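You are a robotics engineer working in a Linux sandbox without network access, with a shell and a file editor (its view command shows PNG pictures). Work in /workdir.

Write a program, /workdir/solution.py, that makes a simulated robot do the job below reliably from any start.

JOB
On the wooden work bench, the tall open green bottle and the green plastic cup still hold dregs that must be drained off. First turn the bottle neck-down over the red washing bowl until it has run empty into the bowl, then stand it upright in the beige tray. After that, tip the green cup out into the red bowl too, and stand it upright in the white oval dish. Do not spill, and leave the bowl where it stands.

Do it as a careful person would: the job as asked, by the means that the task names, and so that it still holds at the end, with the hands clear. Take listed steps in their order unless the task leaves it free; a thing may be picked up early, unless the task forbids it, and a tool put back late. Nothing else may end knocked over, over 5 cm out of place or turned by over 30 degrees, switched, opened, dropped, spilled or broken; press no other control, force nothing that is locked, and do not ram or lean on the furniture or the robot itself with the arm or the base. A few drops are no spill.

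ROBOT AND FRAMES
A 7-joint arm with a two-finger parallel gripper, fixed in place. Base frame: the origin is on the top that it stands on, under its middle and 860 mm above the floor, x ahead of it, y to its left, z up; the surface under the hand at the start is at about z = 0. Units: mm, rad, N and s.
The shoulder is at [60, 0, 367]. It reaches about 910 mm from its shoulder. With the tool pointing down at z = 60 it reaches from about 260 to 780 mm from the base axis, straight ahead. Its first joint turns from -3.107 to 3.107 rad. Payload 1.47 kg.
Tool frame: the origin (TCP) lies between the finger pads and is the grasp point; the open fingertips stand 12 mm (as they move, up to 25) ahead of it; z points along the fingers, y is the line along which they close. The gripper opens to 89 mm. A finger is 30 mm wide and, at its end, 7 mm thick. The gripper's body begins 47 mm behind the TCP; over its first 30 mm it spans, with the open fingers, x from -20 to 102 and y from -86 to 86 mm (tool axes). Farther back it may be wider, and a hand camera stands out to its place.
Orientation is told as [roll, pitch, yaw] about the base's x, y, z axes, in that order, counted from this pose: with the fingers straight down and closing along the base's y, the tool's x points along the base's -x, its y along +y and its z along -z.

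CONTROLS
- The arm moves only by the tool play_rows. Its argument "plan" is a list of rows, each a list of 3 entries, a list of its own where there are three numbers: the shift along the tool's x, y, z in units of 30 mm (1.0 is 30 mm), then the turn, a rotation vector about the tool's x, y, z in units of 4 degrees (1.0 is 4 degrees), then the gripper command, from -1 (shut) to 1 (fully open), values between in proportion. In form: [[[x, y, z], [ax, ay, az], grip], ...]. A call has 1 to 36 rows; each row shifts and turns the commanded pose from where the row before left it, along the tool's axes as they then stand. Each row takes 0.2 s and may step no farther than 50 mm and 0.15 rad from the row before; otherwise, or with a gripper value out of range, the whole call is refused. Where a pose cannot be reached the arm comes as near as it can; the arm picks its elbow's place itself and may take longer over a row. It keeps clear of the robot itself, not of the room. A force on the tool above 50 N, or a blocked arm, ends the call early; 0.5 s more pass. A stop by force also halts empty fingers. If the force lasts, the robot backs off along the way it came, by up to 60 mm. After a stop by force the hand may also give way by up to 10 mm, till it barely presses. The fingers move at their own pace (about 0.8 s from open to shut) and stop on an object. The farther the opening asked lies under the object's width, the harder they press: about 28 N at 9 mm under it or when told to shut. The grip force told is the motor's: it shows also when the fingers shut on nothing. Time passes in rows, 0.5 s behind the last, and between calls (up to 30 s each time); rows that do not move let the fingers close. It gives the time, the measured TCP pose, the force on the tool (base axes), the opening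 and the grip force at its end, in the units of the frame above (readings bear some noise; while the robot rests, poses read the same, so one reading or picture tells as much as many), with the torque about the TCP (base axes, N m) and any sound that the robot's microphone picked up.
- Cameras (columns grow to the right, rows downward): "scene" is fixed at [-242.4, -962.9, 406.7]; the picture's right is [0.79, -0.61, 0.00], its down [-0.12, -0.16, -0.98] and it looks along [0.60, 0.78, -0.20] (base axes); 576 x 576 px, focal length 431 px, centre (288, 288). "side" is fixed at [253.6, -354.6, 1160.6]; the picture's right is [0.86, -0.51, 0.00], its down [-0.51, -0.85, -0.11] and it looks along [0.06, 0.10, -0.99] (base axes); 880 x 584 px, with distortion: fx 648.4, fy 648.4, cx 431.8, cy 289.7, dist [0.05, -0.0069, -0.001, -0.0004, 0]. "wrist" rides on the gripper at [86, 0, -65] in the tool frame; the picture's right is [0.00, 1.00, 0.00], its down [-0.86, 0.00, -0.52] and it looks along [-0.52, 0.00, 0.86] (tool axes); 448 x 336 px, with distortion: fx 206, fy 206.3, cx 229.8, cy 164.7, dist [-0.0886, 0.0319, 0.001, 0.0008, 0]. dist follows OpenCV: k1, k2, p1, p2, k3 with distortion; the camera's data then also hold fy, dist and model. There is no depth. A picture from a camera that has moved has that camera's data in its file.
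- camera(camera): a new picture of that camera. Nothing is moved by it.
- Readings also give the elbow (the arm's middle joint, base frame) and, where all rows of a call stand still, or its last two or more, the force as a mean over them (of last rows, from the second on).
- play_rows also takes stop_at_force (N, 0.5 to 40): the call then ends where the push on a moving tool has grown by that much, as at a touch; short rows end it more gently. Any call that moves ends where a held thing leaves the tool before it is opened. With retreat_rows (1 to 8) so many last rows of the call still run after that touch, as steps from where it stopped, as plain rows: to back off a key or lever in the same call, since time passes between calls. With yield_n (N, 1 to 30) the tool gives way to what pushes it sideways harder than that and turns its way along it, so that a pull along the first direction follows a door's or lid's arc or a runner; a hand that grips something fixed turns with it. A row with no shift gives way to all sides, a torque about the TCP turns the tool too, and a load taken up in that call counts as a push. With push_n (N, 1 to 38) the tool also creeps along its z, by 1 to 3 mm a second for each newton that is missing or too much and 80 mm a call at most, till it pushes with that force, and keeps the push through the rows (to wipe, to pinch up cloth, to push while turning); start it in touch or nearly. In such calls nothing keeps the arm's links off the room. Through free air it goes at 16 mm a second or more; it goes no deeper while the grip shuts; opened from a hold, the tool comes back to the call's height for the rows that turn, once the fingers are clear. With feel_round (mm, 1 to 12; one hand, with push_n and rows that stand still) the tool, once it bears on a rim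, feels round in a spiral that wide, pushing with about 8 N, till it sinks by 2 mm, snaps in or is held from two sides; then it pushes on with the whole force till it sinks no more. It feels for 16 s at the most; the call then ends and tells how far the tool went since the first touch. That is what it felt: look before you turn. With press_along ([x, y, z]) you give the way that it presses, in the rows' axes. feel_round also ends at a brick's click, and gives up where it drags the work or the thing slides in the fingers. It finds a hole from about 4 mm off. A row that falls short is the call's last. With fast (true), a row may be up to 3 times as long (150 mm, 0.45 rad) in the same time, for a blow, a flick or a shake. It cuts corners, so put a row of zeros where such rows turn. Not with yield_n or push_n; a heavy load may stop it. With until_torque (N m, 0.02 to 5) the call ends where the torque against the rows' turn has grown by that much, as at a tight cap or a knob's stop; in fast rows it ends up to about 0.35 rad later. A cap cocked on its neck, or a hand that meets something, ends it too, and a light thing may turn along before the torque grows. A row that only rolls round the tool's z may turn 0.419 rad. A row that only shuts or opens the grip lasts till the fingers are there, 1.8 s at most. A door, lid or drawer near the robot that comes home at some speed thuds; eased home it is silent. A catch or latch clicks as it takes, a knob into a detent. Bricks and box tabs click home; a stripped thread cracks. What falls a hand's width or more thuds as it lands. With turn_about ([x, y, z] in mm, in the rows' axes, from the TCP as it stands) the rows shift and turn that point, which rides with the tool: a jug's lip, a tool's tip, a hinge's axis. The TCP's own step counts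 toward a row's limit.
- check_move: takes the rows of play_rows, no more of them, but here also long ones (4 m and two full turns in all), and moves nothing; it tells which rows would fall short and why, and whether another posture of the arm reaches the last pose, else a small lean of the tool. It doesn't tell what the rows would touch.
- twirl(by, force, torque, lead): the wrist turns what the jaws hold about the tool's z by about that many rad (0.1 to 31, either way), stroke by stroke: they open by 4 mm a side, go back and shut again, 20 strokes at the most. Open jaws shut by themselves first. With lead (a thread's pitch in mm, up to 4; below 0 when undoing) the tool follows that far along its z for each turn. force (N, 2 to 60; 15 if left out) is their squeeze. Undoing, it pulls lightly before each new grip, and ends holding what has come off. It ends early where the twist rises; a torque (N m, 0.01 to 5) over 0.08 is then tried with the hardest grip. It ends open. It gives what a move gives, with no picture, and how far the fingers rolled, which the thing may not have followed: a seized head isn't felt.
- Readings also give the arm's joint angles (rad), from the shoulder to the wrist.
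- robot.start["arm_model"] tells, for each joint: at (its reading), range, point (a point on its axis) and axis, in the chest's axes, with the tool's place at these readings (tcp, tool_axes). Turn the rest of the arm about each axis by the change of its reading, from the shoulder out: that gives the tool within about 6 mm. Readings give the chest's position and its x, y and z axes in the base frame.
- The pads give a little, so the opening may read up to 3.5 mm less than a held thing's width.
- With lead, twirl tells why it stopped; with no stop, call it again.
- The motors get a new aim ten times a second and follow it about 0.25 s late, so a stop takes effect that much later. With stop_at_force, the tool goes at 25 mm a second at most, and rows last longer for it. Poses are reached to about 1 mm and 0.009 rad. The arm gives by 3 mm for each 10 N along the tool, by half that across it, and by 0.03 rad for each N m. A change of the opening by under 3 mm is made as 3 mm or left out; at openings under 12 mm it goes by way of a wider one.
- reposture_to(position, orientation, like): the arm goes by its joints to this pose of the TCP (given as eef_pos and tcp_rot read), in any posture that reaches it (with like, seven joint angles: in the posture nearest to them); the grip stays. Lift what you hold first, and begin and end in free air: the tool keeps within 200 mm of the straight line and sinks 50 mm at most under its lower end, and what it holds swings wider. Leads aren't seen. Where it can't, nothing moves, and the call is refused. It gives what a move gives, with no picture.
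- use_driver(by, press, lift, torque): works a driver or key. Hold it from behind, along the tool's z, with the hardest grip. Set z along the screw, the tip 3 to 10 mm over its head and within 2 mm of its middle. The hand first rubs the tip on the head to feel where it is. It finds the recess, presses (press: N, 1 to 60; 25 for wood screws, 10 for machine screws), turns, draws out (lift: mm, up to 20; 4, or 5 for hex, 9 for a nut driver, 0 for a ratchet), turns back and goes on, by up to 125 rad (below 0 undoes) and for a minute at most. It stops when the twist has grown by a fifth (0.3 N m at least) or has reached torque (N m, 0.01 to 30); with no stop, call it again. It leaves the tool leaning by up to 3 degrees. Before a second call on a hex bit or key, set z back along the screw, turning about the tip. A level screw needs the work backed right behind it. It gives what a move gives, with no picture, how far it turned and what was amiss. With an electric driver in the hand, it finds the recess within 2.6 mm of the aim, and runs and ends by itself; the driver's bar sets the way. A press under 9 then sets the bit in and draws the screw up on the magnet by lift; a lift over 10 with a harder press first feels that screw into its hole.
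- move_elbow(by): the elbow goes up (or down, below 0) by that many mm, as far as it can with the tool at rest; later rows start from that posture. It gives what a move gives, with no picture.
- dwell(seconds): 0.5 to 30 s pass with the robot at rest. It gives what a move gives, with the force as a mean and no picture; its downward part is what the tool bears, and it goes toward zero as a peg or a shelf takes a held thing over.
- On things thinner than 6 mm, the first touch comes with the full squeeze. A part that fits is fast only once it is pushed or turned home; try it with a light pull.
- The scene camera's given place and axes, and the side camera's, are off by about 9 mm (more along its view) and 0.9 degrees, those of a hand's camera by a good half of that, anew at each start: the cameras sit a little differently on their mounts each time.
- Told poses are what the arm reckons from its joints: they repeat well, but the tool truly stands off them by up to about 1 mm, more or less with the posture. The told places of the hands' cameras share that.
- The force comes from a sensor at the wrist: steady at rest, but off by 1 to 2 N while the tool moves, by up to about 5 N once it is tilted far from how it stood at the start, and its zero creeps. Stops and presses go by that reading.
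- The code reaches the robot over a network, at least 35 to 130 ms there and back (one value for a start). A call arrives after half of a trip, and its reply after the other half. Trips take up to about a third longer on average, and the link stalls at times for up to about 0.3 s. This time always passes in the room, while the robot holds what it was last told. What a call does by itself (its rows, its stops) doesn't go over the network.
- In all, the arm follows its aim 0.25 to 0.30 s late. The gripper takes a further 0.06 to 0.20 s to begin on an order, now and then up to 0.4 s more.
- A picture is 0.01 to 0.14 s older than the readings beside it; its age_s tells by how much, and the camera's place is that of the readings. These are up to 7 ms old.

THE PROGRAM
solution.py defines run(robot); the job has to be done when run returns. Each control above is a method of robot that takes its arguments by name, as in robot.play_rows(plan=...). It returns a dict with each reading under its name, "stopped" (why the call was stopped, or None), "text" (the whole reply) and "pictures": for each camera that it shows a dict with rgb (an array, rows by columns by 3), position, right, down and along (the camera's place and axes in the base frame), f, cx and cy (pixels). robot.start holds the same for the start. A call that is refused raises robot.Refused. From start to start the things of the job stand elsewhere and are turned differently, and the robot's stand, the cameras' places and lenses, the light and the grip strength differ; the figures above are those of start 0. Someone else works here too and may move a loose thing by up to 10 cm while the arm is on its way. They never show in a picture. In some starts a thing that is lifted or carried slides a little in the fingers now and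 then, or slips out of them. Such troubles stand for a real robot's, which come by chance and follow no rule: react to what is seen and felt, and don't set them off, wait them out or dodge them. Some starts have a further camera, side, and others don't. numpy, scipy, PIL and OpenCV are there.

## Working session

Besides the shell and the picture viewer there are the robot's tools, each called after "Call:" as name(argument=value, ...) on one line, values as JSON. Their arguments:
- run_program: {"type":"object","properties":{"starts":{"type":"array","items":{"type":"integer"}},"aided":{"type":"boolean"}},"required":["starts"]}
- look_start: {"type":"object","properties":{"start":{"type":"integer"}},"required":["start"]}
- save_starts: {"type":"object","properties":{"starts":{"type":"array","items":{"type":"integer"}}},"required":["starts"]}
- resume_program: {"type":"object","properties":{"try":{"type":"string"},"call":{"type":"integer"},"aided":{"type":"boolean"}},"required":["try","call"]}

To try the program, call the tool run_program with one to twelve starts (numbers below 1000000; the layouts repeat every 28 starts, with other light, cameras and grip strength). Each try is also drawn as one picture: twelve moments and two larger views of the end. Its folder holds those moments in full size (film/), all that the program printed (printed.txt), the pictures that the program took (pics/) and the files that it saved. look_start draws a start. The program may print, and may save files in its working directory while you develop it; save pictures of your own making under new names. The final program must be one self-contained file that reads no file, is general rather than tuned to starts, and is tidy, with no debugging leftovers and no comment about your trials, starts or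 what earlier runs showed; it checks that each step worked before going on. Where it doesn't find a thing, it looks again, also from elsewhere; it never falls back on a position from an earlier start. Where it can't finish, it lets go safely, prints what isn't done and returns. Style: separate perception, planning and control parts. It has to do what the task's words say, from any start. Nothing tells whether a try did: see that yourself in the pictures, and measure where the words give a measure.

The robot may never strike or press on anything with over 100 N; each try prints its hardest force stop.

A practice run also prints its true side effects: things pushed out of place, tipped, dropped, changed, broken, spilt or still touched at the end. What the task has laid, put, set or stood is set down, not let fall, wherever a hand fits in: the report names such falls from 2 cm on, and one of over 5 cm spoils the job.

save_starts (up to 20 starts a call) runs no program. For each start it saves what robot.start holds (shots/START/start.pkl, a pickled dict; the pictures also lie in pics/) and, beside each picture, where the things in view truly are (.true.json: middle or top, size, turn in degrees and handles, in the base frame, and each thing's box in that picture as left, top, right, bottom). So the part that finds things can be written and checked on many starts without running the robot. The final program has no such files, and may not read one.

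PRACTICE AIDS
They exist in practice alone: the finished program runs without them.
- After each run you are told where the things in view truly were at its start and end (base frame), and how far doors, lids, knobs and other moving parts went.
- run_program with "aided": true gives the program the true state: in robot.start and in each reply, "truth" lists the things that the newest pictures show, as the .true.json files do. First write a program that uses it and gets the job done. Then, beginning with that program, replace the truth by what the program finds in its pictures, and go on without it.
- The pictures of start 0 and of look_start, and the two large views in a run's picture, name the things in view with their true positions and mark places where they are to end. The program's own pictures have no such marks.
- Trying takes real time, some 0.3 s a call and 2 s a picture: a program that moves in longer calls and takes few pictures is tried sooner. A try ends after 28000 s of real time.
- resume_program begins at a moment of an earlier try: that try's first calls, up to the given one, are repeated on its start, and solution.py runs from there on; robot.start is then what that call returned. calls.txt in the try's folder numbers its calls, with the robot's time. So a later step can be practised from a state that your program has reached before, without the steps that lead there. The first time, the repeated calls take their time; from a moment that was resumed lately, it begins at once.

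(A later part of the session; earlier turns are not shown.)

```bash
cd /workdir; cat > tabl.py <<'E'
import pickle,json,glob,os,numpy as np
for s in sorted(int(x) for x in os.listdir('shots')):
    if not os.path.exists(f'shots/{s}/start.pkl'): continue
    d=pickle.load(open(f'shots/{s}/start.pkl','rb'))
    t=json.load(open(f'shots/{s}/pics/000_scene.true.json'))['things']
    print(s,d['eef_pos'],d['tcp_rot'],d['chest position'],d['chest axes'][0],list(d['pictures']), d['pictures']['scene']['position'])
    for x in t[:5]:
        print('    ',x['name'],x['centre'],x.get('size'),x.get('yaw'),x.get('foot_top_z'))
E
python3 tabl.py
```

```text
0 [457.1, -76.6, 372.3] [-0.002, -0.001, 0.002] [-0.1, 0.0, 367.0] [1.0, 0.0004, 0.0] ['scene', 'wrist', 'side'] [-242.4 -962.9  406.7]
     toilet cleaner bottle [620.0, -551.0, 132.0] [88.0, 70.0, 263.0] -99.0 [0.0, 263.0]
     washing bowl [549.0, -345.0, 40.0] [232.0, 232.0, 81.0] -45.0 [0.0, 81.0]
     welcome tray [347.0, -134.0, 18.0] [220.0, 140.0, 35.0] -30.0 [0.0, 35.0]
     dosing cup [367.0, -494.0, 35.0] [72.0, 68.0, 70.0] -146.0 [0.0, 70.0]
     soap dish [92.0, -199.0, 26.0] [140.0, 96.0, 53.0] 0.0 [0.0, 53.0]
1 [191.0, 374.1, 390.6] [0.0, 0.0, 0.0] [-0.0, -0.1, 367.1] [1.0, 0.0, 0.0] ['scene', 'wrist', 'side'] [ 600.7 1140.2  519.1]
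     toilet cleaner bottle [212.0, 252.0, 132.0] [88.0, 70.0, 263.0] 136.0 [0.0, 263.0]
     washing bowl [375.0, 108.0, 40.0] [232.0, 232.0, 81.0] 33.0 [0.0, 81.0]
     welcome tray [556.0, 283.0, 18.0] [220.0, 140.0, 35.0] 123.0 [0.0, 35.0]
     dosing cup [452.0, 483.0, 35.0] [72.0, 68.0, 70.0] 177.0 [0.0, 70.0]
     soap dish [585.0, 575.0, 26.0] [140.0, 96.0, 53.0] -179.0 [0.0, 53.0]
2 [374.6, 114.7, 416.3] [0.0, 0.0, 0.0] [-0.1, 0.1, 367.0] [1.0, -0.0002, 0.0] ['scene', 'wrist', 'side'] [ 744.1 -430.2  459.5]
     toilet cleaner bottle [488.0, 452.0, 132.0] [88.0, 70.0, 263.0] -123.0 [0.0, 263.0]
     washing bowl [368.0, 594.0, 40.0] [232.0, 232.0, 81.0] 45.0 [0.0, 81.0]
     welcome tray [151.0, 402.0, 18.0] [220.0, 140.0, 35.0] 44.0 [0.0, 35.0]
     dosing cup [298.0, 312.0, 35.0] [72.0, 68.0, 70.0] 13.0 [0.0, 70.0]
     soap dish [236.0, 130.0, 26.0] [140.0, 96.0, 53.0] -102.0 [0.0, 53.0]
3 [327.8, 154.4, 409.8] [0.0, 0.0, -0.002] [-0.2, 0.0, 367.0] [1.0, 0.0002, 0.0] ['scene', 'wrist', 'side'] [  97.9 1361.8  739.9]
     toilet cleaner bottle [232.0, 265.0, 132.0] [88.0, 70.0, 263.0] 15.0 [0.0, 263.0]
     washing bowl [410.0, 184.0, 40.0] [232.0, 232.0, 81.0] -135.0 [0.0, 81.0]
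     welcome tray [666.0, 381.0, 18.0] [220.0, 140.0, 35.0] -55.0 [0.0, 35.0]
     dosing cup [332.0, 350.0, 35.0] [72.0, 68.0, 70.0] -140.0 [0.0, 70.0]
     soap dish [496.0, 553.0, 26.0] [140.0, 96.0, 53.0] 164.0 [0.0, 53.0]
4 [131.4, -427.3, 364.8] [0.0, -0.002, 0.0] [0.1, -0.1, 367.1] [1.0, 0.0, 0.0] ['scene', 'wrist', 'side'] [827.8 289.8 571.2]
     toilet cleaner bottle [255.0, -180.0, 132.0] [88.0, 70.0, 263.0] -75.0 [0.0, 263.0]
     washing bowl [176.0, -422.0, 40.0] [232.0, 232.0, 81.0] -133.0 [0.0, 81.0]
     welcome tray [342.0, -629.0, 18.0] [220.0, 140.0, 35.0] 60.0 [0.0, 35.0]
     dosing cup [402.0, -321.0, 35.0] [72.0, 68.0, 70.0] 177.0 [0.0, 70.0]
     soap dish [648.0, -605.0, 26.0] [140.0, 96.0, 53.0] -34.0 [0.0, 53.0]
5 [383.8, 29.9, 416.0] [0.0, 0.0, -0.002] [0.0, 0.2, 367.0] [1.0, 0.0002, 0.0] ['scene', 'wrist', 'side'] [-372.   831.6  387. ]
     toilet cleaner bottle [163.0, 281.0, 132.0] [88.0, 70.0, 263.0] -33.0 [0.0, 263.0]
     washing bowl [364.0, 175.0, 40.0] [232.0, 232.0, 81.0] -132.0 [0.0, 81.0]
     welcome tray [643.0, 308.0, 18.0] [220.0, 140.0, 35.0] 42.0 [0.0, 35.0]
     dosing cup [327.0, 432.0, 35.0] [72.0, 68.0, 70.0] 155.0 [0.0, 70.0]
     soap dish [546.0, 648.0, 26.0] [140.0, 96.0, 53.0] -61.0 [0.0, 53.0]
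6 [377.0, 331.8, 428.9] [0.0, 0.0, 0.0] [-0.1, -0.1, 367.0] [1.0, -0.0004, 0.0] ['scene', 'wrist', 'side'] [1367.4  665.1  672.4]
     toilet cleaner bottle [383.0, 89.0, 132.0] [88.0, 70.0, 263.0] -86.0 [0.0, 263.0]
     washing bowl [398.0, -169.0, 40.0] [232.0, 232.0, 81.0] 102.0 [0.0, 81.0]
     welcome tray [682.0, -219.0, 18.0] [220.0, 140.0, 35.0] 34.0 [0.0, 35.0]
     dosing cup [528.0, 104.0, 35.0] [72.0, 68.0, 70.0] -177.0 [0.0, 70.0]
     soap dish [723.0, 25.0, 26.0] [140.0, 96.0, 53.0] -5.0 [0.0, 53.0]
7 [414.9, 251.8, 395.9] [0.0, 0.0, 0.0] [0.1, -0.2, 366.9] [1.0, 0.0002, 0.0] ['scene', 'wrist', 'side'] [1270.3  602.9  556.2]
     toilet cleaner bottle [197.0, 284.0, 132.0] [88.0, 70.0, 263.0] -134.0 [0.0, 263.0]
     washing bowl [436.0, 173.0, 40.0] [232.0, 232.0, 81.0] -135.0 [0.0, 81.0]
     welcome tray [666.0, 335.0, 18.0] [220.0, 140.0, 35.0] 39.0 [0.0, 35.0]
     dosing cup [401.0, 428.0, 35.0] [72.0, 68.0, 70.0] 172.0 [0.0, 70.0]
     soap dish [631.0, 602.0, 26.0] [140.0, 96.0, 53.0] -115.0 [0.0, 53.0]
8 [366.7, 118.3, 408.8] [0.0, 0.0, 0.0] [0.0, 0.0, 366.9] [1.0, 0.0, 0.0] ['scene', 'wrist', 'side'] [-260.8  842.2  373.7]
     toilet cleaner bottle [274.0, 389.0, 132.0] [88.0, 70.0, 263.0] 133.0 [0.0, 263.0]
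     washing bowl [410.0, 184.0, 40.0] [232.0, 232.0, 81.0] -135.0 [0.0, 81.0]
     welcome tray [639.0, 411.0, 18.0] [220.0, 140.0, 35.0] 131.0 [0.0, 35.0]
     dosing cup [400.0, 494.0, 35.0] [72.0, 68.0, 70.0] -160.0 [0.0, 70.0]
     soap dish [519.0, 591.0, 26.0] [140.0, 96.0, 53.0] 139.0 [0.0, 53.0]
9 [356.1, 397.8, 414.0] [0.0, 0.0, 0.0] [-0.1, -0.2, 366.9] [1.0, 0.0002, 0.0] ['scene', 'wrist', 'side'] [-274.2  799.8  589.5]
     toilet cleaner bottle [204.0, 216.0, 132.0] [88.0, 70.0, 263.0] 45.0 [0.0, 263.0]
     washing bowl [410.0, 184.0, 40.0] [232.0, 232.0, 81.0] -135.0 [0.0, 81.0]
     welcome tray [621.0, 373.0, 18.0] [220.0, 140.0, 35.0] 56.0 [0.0, 35.0]
     dosing cup [373.0, 393.0, 35.0] [72.0, 68.0, 70.0] 143.0 [0.0, 70.0]
     soap dish [472.0, 554.0, 26.0] [140.0, 96.0, 53.0] 162.0 [0.0, 53.0]
10 [386.9, 68.2, 445.3] [0.002, 0.0, 0.0] [0.2, -0.1, 367.0] [1.0, 0.0002, 0.0] ['scene', 'wrist', 'side'] [  78.5 1016.5  500. ]
     toilet cleaner bottle [218.0, 249.0, 132.0] [88.0, 70.0, 263.0] 37.0 [0.0, 263.0]
     washing bowl [453.0, 207.0, 40.0] [232.0, 232.0, 81.0] 43.0 [0.0, 81.0]
     welcome tray [624.0, 429.0, 18.0] [220.0, 140.0, 35.0] -42.0 [0.0, 35.0]
     dosing cup [279.0, 352.0, 35.0] [72.0, 68.0, 70.0] 147.0 [0.0, 70.0]
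     soap dish [460.0, 516.0, 26.0] [140.0, 96.0, 53.0] -135.0 [0.0, 53.0]
11 [150.1, 24.2, 188.4] [-0.052, -0.354, -2.817] [0.1, 0.1, 367.1] [1.0, 0.0, 0.0] ['scene', 'wrist', 'side'] [1167.6  339.1  762.5]
     toilet cleaner bottle [110.0, -174.0, 132.0] [88.0, 70.0, 263.0] 74.0 [0.0, 263.0]
     washing bowl [147.0, -438.0, 40.0] [232.0, 232.0, 81.0] 133.0 [0.0, 81.0]
     welcome tray [327.0, -619.0, 18.0] [220.0, 140.0, 35.0] -146.0 [0.0, 35.0]
     dosing cup [413.0, -393.0, 35.0] [72.0, 68.0, 70.0] 125.0 [0.0, 70.0]
     soap dish [518.0, -517.0, 26.0] [140.0, 96.0, 53.0] 109.0 [0.0, 53.0]
12 [43.7, -353.8, 361.4] [0.0, 0.0, 0.002] [-0.3, 0.1, 367.1] [1.0, 0.0004, 0.0] ['scene', 'wrist', 'side'] [-487.8 -521.7  390.1]
     toilet cleaner bottle [577.0, -611.0, 132.0] [88.0, 70.0, 263.0] 29.0 [0.0, 263.0]
     washing bowl [641.0, -377.0, 40.0] [232.0, 232.0, 81.0] -141.0 [0.0, 81.0]
     welcome tray [414.0, -203.0, 18.0] [220.0, 140.0, 35.0] -132.0 [0.0, 35.0]
     dosing cup [357.0, -435.0, 35.0] [72.0, 68.0, 70.0] -150.0 [0.0, 70.0]
     soap dish [197.0, -306.0, 26.0] [140.0, 96.0, 53.0] -138.0 [0.0, 53.0]
13 [455.5, 43.7, 406.2] [0.002, 0.0, -0.002] [0.0, 0.2, 367.0] [1.0, -0.0004, 0.0] ['scene', 'wrist', 'side'] [263.6 739.9 577.4]
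     toilet cleaner bottle [345.0, 68.0, 132.0] [88.0, 70.0, 263.0] -123.0 [0.0, 263.0]
     washing bowl [434.0, -155.0, 40.0] [232.0, 232.0, 81.0] 9.0 [0.0, 81.0]
     welcome tray [695.0, -165.0, 18.0] [220.0, 140.0, 35.0] -102.0 [0.0, 35.0]
     dosing cup [682.0, 49.0, 35.0] [72.0, 68.0, 70.0] -132.0 [0.0, 70.0]
     soap dish [828.0, 41.0, 26.0] [140.0, 96.0, 53.0] 173.0 [0.0, 53.0]
14 [376.8, -222.5, 427.9] [-0.002, 0.0, 0.0] [0.0, 0.2, 366.8] [1.0, 0.0, 0.0] ['scene', 'wrist', 'side'] [ 849.  -753.   494.7]
     toilet cleaner bottle [862.0, -66.0, 132.0] [88.0, 70.0, 263.0] 162.0 [0.0, 263.0]
     washing bowl [631.0, 153.0, 40.0] [232.0, 232.0, 81.0] 177.0 [0.0, 81.0]
     welcome tray [325.0, 158.0, 18.0] [220.0, 140.0, 35.0] 96.0 [0.0, 35.0]
     dosing cup [713.0, -70.0, 35.0] [72.0, 68.0, 70.0] 127.0 [0.0, 70.0]
     soap dish [336.0, -83.0, 26.0] [140.0, 96.0, 53.0] -33.0 [0.0, 53.0]
15 [367.5, 136.7, 457.7] [0.0, -0.002, 0.002] [0.0, -0.0, 366.9] [1.0, 0.0002, 0.0] ['scene', 'wrist', 'side'] [-186.1  905.6  363.5]
     toilet cleaner bottle [239.0, 297.0, 132.0] [88.0, 70.0, 263.0] -138.0 [0.0, 263.0]
     washing bowl [410.0, 184.0, 40.0] [232.0, 232.0, 81.0] -135.0 [0.0, 81.0]
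     welcome tray [626.0, 365.0, 18.0] [220.0, 140.0, 35.0] -72.0 [0.0, 35.0]
     dosing cup [286.0, 414.0, 35.0] [72.0, 68.0, 70.0] 60.0 [0.0, 70.0]
     soap dish [433.0, 555.0, 26.0] [140.0, 96.0, 53.0] -146.0 [0.0, 53.0]
16 [441.5, 274.2, 445.2] [0.0, 0.0, 0.0] [0.1, 0.1, 367.0] [1.0, 0.0002, 0.0] ['scene', 'wrist', 'side'] [-265.4  749.   551.5]
     toilet cleaner bottle [221.0, 290.0, 132.0] [88.0, 70.0, 263.0] 48.0 [0.0, 263.0]
     washing bowl [438.0, 221.0, 40.0] [232.0, 232.0, 81.0] -126.0 [0.0, 81.0]
     welcome tray [677.0, 369.0, 18.0] [220.0, 140.0, 35.0] -36.0 [0.0, 35.0]
     dosing cup [328.0, 406.0, 35.0] [72.0, 68.0, 70.0] 28.0 [0.0, 70.0]
     soap dish [470.0, 541.0, 26.0] [140.0, 96.0, 53.0] 89.0 [0.0, 53.0]
17 [287.1, -335.6, 442.4] [0.0, 0.0, 0.0] [0.1, -0.2, 367.0] [1.0, 0.0, 0.0] ['scene', 'wrist', 'side'] [511.  879.7 420.4]
     toilet cleaner bottle [215.0, -26.0, 132.0] [88.0, 70.0, 263.0] -137.0 [0.0, 263.0]
     washing bowl [438.0, -160.0, 40.0] [232.0, 232.0, 81.0] 75.0 [0.0, 81.0]
     welcome tray [698.0, -167.0, 18.0] [220.0, 140.0, 35.0] 108.0 [0.0, 35.0]
     dosing cup [521.0, 52.0, 35.0] [72.0, 68.0, 70.0] 130.0 [0.0, 70.0]
     soap dish [893.0, 14.0, 26.0] [140.0, 96.0, 53.0] 114.0 [0.0, 53.0]
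19 [366.0, 132.1, 351.4] [0.0, 0.0, 0.002] [-0.0, -0.2, 367.1] [1.0, 0.0002, 0.0] ['scene', 'wrist', 'side'] [ -21.9 1072.7  470.4]
     toilet cleaner bottle [255.0, 356.0, 132.0] [88.0, 70.0, 263.0] 97.0 [0.0, 263.0]
     washing bowl [401.0, 144.0, 40.0] [232.0, 232.0, 81.0] -51.0 [0.0, 81.0]
     welcome tray [620.0, 285.0, 18.0] [220.0, 140.0, 35.0] 44.0 [0.0, 35.0]
     dosing cup [375.0, 406.0, 35.0] [72.0, 68.0, 70.0] 76.0 [0.0, 70.0]
     soap dish [573.0, 617.0, 26.0] [140.0, 96.0, 53.0] -10.0 [0.0, 53.0]
20 [400.1, 7.5, 421.0] [-0.001, 0.0, 0.002] [-0.1, -0.2, 367.1] [1.0, 0.0004, 0.0] ['scene', 'wrist', 'side'] [ -37.8 -980.2  448.1]
     toilet cleaner bottle [548.0, -660.0, 132.0] [88.0, 70.0, 263.0] 54.0 [0.0, 263.0]
     washing bowl [622.0, -398.0, 40.0] [232.0, 232.0, 81.0] 132.0 [0.0, 81.0]
     welcome tray [429.0, -140.0, 18.0] [220.0, 140.0, 35.0] -154.0 [0.0, 35.0]
     dosing cup [347.0, -400.0, 35.0] [72.0, 68.0, 70.0] -1.0 [0.0, 70.0]
     soap dish [224.0, -277.0, 26.0] [140.0, 96.0, 53.0] -95.0 [0.0, 53.0]
21 [65.6, 508.1, 374.1] [0.0, 0.0, 0.0] [-0.1, 0.0, 367.0] [1.0, 0.0002, 0.0] ['scene', 'wrist', 'side'] [ 793.1 1078.4  445.8]
     toilet cleaner bottle [213.0, 327.0, 132.0] [88.0, 70.0, 263.0] -4.0 [0.0, 263.0]
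     washing bowl [383.0, 158.0, 40.0] [232.0, 232.0, 81.0] -40.0 [0.0, 81.0]
     welcome tray [615.0, 361.0, 18.0] [220.0, 140.0, 35.0] -135.0 [0.0, 35.0]
     dosing cup [398.0, 467.0, 35.0] [72.0, 68.0, 70.0] -61.0 [0.0, 70.0]
     soap dish [583.0, 530.0, 26.0] [140.0, 96.0, 53.0] -145.0 [0.0, 53.0]
22 [319.6, -19.4, 445.2] [-0.005, 0.002, 0.0] [-0.0, 0.2, 366.9] [1.0, 0.0, 0.0] ['scene', 'wrist', 'side'] [1315.8  117.1  557.1]
     toilet cleaner bottle [835.0, -79.0, 132.0] [88.0, 70.0, 263.0] -38.0 [0.0, 263.0]
     washing bowl [711.0, 167.0, 40.0] [232.0, 232.0, 81.0] -170.0 [0.0, 81.0]
     welcome tray [438.0, 168.0, 18.0] [220.0, 140.0, 35.0] 178.0 [0.0, 35.0]
     dosing cup [485.0, 12.0, 35.0] [72.0, 68.0, 70.0] 67.0 [0.0, 70.0]
     soap dish [342.0, 11.0, 26.0] [140.0, 96.0, 53.0] -6.0 [0.0, 53.0]
23 [374.9, 113.9, 427.9] [0.0, 0.0, 0.0] [-0.1, 0.2, 366.9] [1.0, 0.0, 0.0] ['scene', 'wrist', 'side'] [ 989.7 -579.9  571.6]
     toilet cleaner bottle [849.0, -40.0, 132.0] [88.0, 70.0, 263.0] 19.0 [0.0, 263.0]
     washing bowl [680.0, 160.0, 40.0] [232.0, 232.0, 81.0] 0.0 [0.0, 81.0]
     welcome tray [391.0, 138.0, 18.0] [220.0, 140.0, 35.0] -25.0 [0.0, 35.0]
     dosing cup [647.0, -92.0, 35.0] [72.0, 68.0, 70.0] -3.0 [0.0, 70.0]
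     soap dish [282.0, -61.0, 26.0] [140.0, 96.0, 53.0] -159.0 [0.0, 53.0]
24 [462.5, -225.5, 368.2] [0.0, 0.0, 0.0] [-0.0, -0.2, 367.1] [1.0, 0.0, 0.0] ['scene', 'wrist', 'side'] [-387.3 -568.6  472.6]
     toilet cleaner bottle [436.0, -500.0, 132.0] [88.0, 70.0, 263.0] 123.0 [0.0, 263.0]
     washing bowl [614.0, -342.0, 40.0] [232.0, 232.0, 81.0] 59.0 [0.0, 81.0]
     welcome tray [467.0, -150.0, 18.0] [220.0, 140.0, 35.0] -129.0 [0.0, 35.0]
     dosing cup [298.0, -424.0, 35.0] [72.0, 68.0, 70.0] -57.0 [0.0, 70.0]
     soap dish [243.0, -283.0, 26.0] [140.0, 96.0, 53.0] 22.0 [0.0, 53.0]
25 [212.7, 476.9, 417.4] [0.0, 0.0, 0.0] [-0.1, 0.1, 367.2] [1.0, 0.0002, 0.0] ['scene', 'wrist', 'side'] [ -11.3 1152.3  374.3]
     toilet cleaner bottle [363.0, 427.0, 132.0] [88.0, 70.0, 263.0] 95.0 [0.0, 263.0]
     washing bowl [258.0, 277.0, 40.0] [232.0, 232.0, 81.0] 109.0 [0.0, 81.0]
     welcome tray [671.0, 335.0, 18.0] [220.0, 140.0, 35.0] -140.0 [0.0, 35.0]
     dosing cup [510.0, 489.0, 35.0] [72.0, 68.0, 70.0] -103.0 [0.0, 70.0]
     soap dish [618.0, 622.0, 26.0] [140.0, 96.0, 53.0] -89.0 [0.0, 53.0]
26 [457.5, -70.5, 361.4] [0.0, 0.0, 0.0] [0.0, -0.1, 367.0] [1.0, 0.0004, 0.0] ['scene', 'wrist', 'side'] [-238.3 -904.6  466.1]
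     toilet cleaner bottle [520.0, -638.0, 132.0] [88.0, 70.0, 263.0] -118.0 [0.0, 263.0]
     washing bowl [617.0, -406.0, 40.0] [232.0, 232.0, 81.0] 139.0 [0.0, 81.0]
     welcome tray [385.0, -186.0, 18.0] [220.0, 140.0, 35.0] 131.0 [0.0, 35.0]
     dosing cup [284.0, -345.0, 35.0] [72.0, 68.0, 70.0] -46.0 [0.0, 70.0]
     soap dish [184.0, -247.0, 26.0] [140.0, 96.0, 53.0] -103.0 [0.0, 53.0]
27 [385.4, 164.3, 360.6] [0.002, 0.0, 0.0] [-0.0, 0.0, 367.0] [1.0, 0.0002, 0.0] ['scene', 'wrist', 'side'] [-201.9  898.6  428.6]
     toilet cleaner bottle [242.0, 348.0, 132.0] [88.0, 70.0, 263.0] -76.0 [0.0, 263.0]
     washing bowl [458.0, 197.0, 40.0] [232.0, 232.0, 81.0] 46.0 [0.0, 81.0]
     welcome tray [608.0, 378.0, 18.0] [220.0, 140.0, 35.0] 119.0 [0.0, 35.0]
     dosing cup [392.0, 483.0, 35.0] [72.0, 68.0, 70.0] 143.0 [0.0, 70.0]
     soap dish [616.0, 604.0, 26.0] [140.0, 96.0, 53.0] 128.0 [0.0, 53.0]
28 [406.2, -222.3, 353.3] [-0.002, -0.002, 0.0] [-0.0, 0.0, 367.1] [1.0, 0.0004, 0.0] ['scene', 'wrist', 'side'] [-184.4 -989.1  483.4]
     toilet cleaner bottle [620.0, -551.0, 132.0] [88.0, 70.0, 263.0] -99.0 [0.0, 263.0]
     washing bowl [549.0, -345.0, 40.0] [232.0, 232.0, 81.0] -45.0 [0.0, 81.0]
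     welcome tray [347.0, -134.0, 18.0] [220.0, 140.0, 35.0] -30.0 [0.0, 35.0]
     dosing cup [367.0, -494.0, 35.0] [72.0, 68.0, 70.0] -146.0 [0.0, 70.0]
     soap dish [92.0, -199.0, 26.0] [140.0, 96.0, 53.0] 0.0 [0.0, 53.0]
29 [393.9, 360.5, 378.0] [0.0, 0.0, 0.0] [-0.0, -0.1, 367.2] [1.0, 0.0002, 0.0] ['scene', 'wrist', 'side'] [ 250.8 1159.4  407.7]
     toilet cleaner bottle [212.0, 252.0, 132.0] [88.0, 70.0, 263.0] 136.0 [0.0, 263.0]
     washing bowl [375.0, 108.0, 40.0] [232.0, 232.0, 81.0] 33.0 [0.0, 81.0]
     welcome tray [556.0, 283.0, 18.0] [220.0, 140.0, 35.0] 123.0 [0.0, 35.0]
     dosing cup [452.0, 483.0, 35.0] [72.0, 68.0, 70.0] 177.0 [0.0, 70.0]
     soap dish [585.0, 575.0, 26.0] [140.0, 96.0, 53.0] -179.0 [0.0, 53.0]
30 [417.4, 131.6, 354.6] [0.0, 0.0, 0.0] [-0.1, 0.1, 367.0] [1.0, -0.0002, 0.0] ['scene', 'wrist', 'side'] [ 827.1 -333.6  585.4]
     toilet cleaner bottle [488.0, 452.0, 132.0] [88.0, 70.0, 263.0] -123.0 [0.0, 263.0]
     washing bowl [368.0, 594.0, 40.0] [232.0, 232.0, 81.0] 45.0 [0.0, 81.0]
     welcome tray [151.0, 402.0, 18.0] [220.0, 140.0, 35.0] 44.0 [0.0, 35.0]
     dosing cup [298.0, 312.0, 35.0] [72.0, 68.0, 70.0] 13.0 [0.0, 70.0]
     soap dish [236.0, 130.0, 26.0] [140.0, 96.0, 53.0] -102.0 [0.0, 53.0]
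31 [339.4, 305.3, 438.2] [0.0, 0.0, 0.0] [-0.2, -0.1, 367.1] [1.0, 0.0002, 0.0] ['scene', 'wrist', 'side'] [-411.9  432.   584.3]
     toilet cleaner bottle [232.0, 265.0, 132.0] [88.0, 70.0, 263.0] 15.0 [0.0, 263.0]
     washing bowl [410.0, 184.0, 40.0] [232.0, 232.0, 81.0] -135.0 [0.0, 81.0]
     welcome tray [666.0, 381.0, 18.0] [220.0, 140.0, 35.0] -55.0 [0.0, 35.0]
     dosing cup [332.0, 350.0, 35.0] [72.0, 68.0, 70.0] -140.0 [0.0, 70.0]
     soap dish [496.0, 553.0, 26.0] [140.0, 96.0, 53.0] 164.0 [0.0, 53.0]
32 [384.9, -33.5, 354.5] [0.0, 0.0, 0.0] [-0.3, 0.1, 367.0] [1.0, 0.0, 0.0] ['scene', 'wrist', 'side'] [1459.2  153.4  582.2]
     toilet cleaner bottle [255.0, -180.0, 132.0] [88.0, 70.0, 263.0] -75.0 [0.0, 263.0]
     washing bowl [176.0, -422.0, 40.0] [232.0, 232.0, 81.0] -133.0 [0.0, 81.0]
     welcome tray [342.0, -629.0, 18.0] [220.0, 140.0, 35.0] 60.0 [0.0, 35.0]
     dosing cup [402.0, -321.0, 35.0] [72.0, 68.0, 70.0] 177.0 [0.0, 70.0]
     soap dish [648.0, -605.0, 26.0] [140.0, 96.0, 53.0] -34.0 [0.0, 53.0]
33 [409.4, 274.7, 352.2] [0.002, 0.0, -0.002] [0.0, 0.1, 366.9] [1.0, 0.0002, 0.0] ['scene', 'wrist', 'side'] [-378.2  817.   406.6]
     toilet cleaner bottle [163.0, 281.0, 132.0] [88.0, 70.0, 263.0] -33.0 [0.0, 263.0]
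     washing bowl [364.0, 175.0, 40.0] [232.0, 232.0, 81.0] -132.0 [0.0, 81.0]
     welcome tray [643.0, 308.0, 18.0] [220.0, 140.0, 35.0] 42.0 [0.0, 35.0]
     dosing cup [327.0, 432.0, 35.0] [72.0, 68.0, 70.0] 155.0 [0.0, 70.0]
     soap dish [546.0, 648.0, 26.0] [140.0, 96.0, 53.0] -61.0 [0.0, 53.0]
34 [384.7, 42.5, 382.8] [0.0, 0.002, 0.0] [-0.2, -0.0, 367.0] [1.0, 0.0, 0.0] ['scene', 'wrist', 'side'] [816.  606.9 577.5]
     toilet cleaner bottle [383.0, 89.0, 132.0] [88.0, 70.0, 263.0] -86.0 [0.0, 263.0]
     washing bowl [398.0, -169.0, 40.0] [232.0, 232.0, 81.0] 103.0 [0.0, 81.0]
     welcome tray [682.0, -219.0, 18.0] [220.0, 140.0, 35.0] 34.0 [0.0, 35.0]
     dosing cup [528.0, 104.0, 35.0] [72.0, 68.0, 70.0] -177.0 [0.0, 70.0]
     soap dish [723.0, 25.0, 26.0] [140.0, 96.0, 53.0] -5.0 [0.0, 53.0]
35 [209.9, 489.0, 445.3] [0.004, 0.0, 0.003] [-0.1, 0.1, 367.0] [1.0, 0.0002, 0.0] ['scene', 'wrist', 'side'] [-470.2  552.7  380.6]
     toilet cleaner bottle [197.0, 284.0, 132.0] [88.0, 70.0, 263.0] -134.0 [0.0, 263.0]
     washing bowl [436.0, 173.0, 40.0] [232.0, 232.0, 81.0] -135.0 [0.0, 81.0]
     welcome tray [666.0, 335.0, 18.0] [220.0, 140.0, 35.0] 39.0 [0.0, 35.0]
     dosing cup [401.0, 428.0, 35.0] [72.0, 68.0, 70.0] 172.0 [0.0, 70.0]
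     soap dish [631.0, 602.0, 26.0] [140.0, 96.0, 53.0] -115.0 [0.0, 53.0]
36 [37.9, 408.5, 443.0] [-0.002, 0.0, 0.0] [0.1, -0.1, 366.9] [1.0, 0.0002, 0.0] ['scene', 'wrist', 'side'] [1013.1  828.   485.1]
     toilet cleaner bottle [274.0, 389.0, 132.0] [88.0, 70.0, 263.0] 133.0 [0.0, 263.0]
     washing bowl [410.0, 184.0, 40.0] [232.0, 232.0, 81.0] -135.0 [0.0, 81.0]
     welcome tray [638.0, 411.0, 18.0] [220.0, 140.0, 35.0] 131.0 [0.0, 35.0]
     dosing cup [399.0, 494.0, 35.0] [72.0, 68.0, 70.0] -160.0 [0.0, 70.0]
     soap dish [519.0, 591.0, 26.0] [140.0, 96.0, 53.0] 139.0 [0.0, 53.0]
37 [141.2, 385.8, 438.9] [0.0, 0.0, 0.0] [0.0, -0.0, 367.0] [1.0, 0.0, 0.0] ['scene', 'wrist', 'side'] [1139.7  512.4  568.2]
     toilet cleaner bottle [204.0, 216.0, 132.0] [88.0, 70.0, 263.0] 45.0 [0.0, 263.0]
     washing bowl [410.0, 184.0, 40.0] [232.0, 232.0, 81.0] -135.0 [0.0, 81.0]
     welcome tray [622.0, 373.0, 18.0] [220.0, 140.0, 35.0] 56.0 [0.0, 35.0]
     dosing cup [373.0, 393.0, 35.0] [72.0, 68.0, 70.0] 143.0 [0.0, 70.0]
     soap dish [472.0, 554.0, 26.0] [140.0, 96.0, 53.0] 162.0 [0.0, 53.0]
38 [374.3, 115.1, 428.8] [0.004, 0.0, -0.002] [0.1, 0.1, 366.9] [1.0, 0.0002, 0.0] ['scene', 'wrist', 'side'] [-387.7  522.3  516.4]
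     toilet cleaner bottle [218.0, 249.0, 132.0] [88.0, 70.0, 263.0] 37.0 [0.0, 263.0]
     washing bowl [453.0, 207.0, 40.0] [232.0, 232.0, 81.0] 43.0 [0.0, 81.0]
     welcome tray [624.0, 429.0, 18.0] [220.0, 140.0, 35.0] -42.0 [0.0, 35.0]
     dosing cup [279.0, 352.0, 35.0] [72.0, 68.0, 70.0] 147.0 [0.0, 70.0]
     soap dish [460.0, 516.0, 26.0] [140.0, 96.0, 53.0] -135.0 [0.0, 53.0]
39 [149.9, 24.2, 188.4] [-0.054, -0.354, -2.817] [0.1, -0.1, 366.9] [1.0, 0.0, 0.0] ['scene', 'wrist', 'side'] [1083.1 -252.7  556.6]
     toilet cleaner bottle [110.0, -175.0, 132.0] [88.0, 70.0, 263.0] 73.0 [0.0, 263.0]
     washing bowl [147.0, -438.0, 40.0] [232.0, 232.0, 81.0] 133.0 [0.0, 81.0]
     welcome tray [327.0, -619.0, 18.0] [220.0, 140.0, 35.0] -146.0 [0.0, 35.0]
     dosing cup [413.0, -393.0, 35.0] [72.0, 68.0, 70.0] 125.0 [0.0, 70.0]
     soap dish [518.0, -517.0, 26.0] [140.0, 96.0, 53.0] 109.0 [0.0, 53.0]
```

```bash
cd /workdir; mkdir -p v; cat > mont.py <<'E'
import pickle,os,numpy as np,cv2,sys
def mont(ims,cols,w):
    ims=[cv2.resize(i,(w,int(i.shape[0]*w/i.shape[1])),interpolation=cv2.INTER_AREA) for i in ims]
    h=max(i.shape[0] for i in ims)
    rows=(len(ims)+cols-1)//cols
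    M=np.zeros((rows*h,cols*w,3),np.uint8)
    for k,i in enumerate(ims):
        M[k//cols*h:k//cols*h+i.shape[0],k%cols*w:k%cols*w+w]=i
    return M
if __name__=='__main__':
  for cam,cols,w,n in (('side',3,600,9),('scene',3,576,9),('wrist',4,448,16)):
    S=[s for s in range(28) if os.path.exists(f'shots/{s}/start.pkl')]
    for k in range(0,len(S),n):
        ims=[]
        for s in S[k:k+n]:
            d=pickle.load(open(f'shots/{s}/start.pkl','rb'))
            im=d['pictures'][cam]['rgb'][:,:,::-1].copy()
            cv2.putText(im,str(s),(5,30),0,1,(0,0,255),2)
            ims.append(im)
        cv2.imwrite(f'v/{cam}{k//n}.png',mont(ims,cols,w))
E
python3 mont.py; ls v
```

```text
scene0.png
scene1.png
scene2.png
side0.png
side1.png
side2.png
wrist0.png
wrist1.png
```

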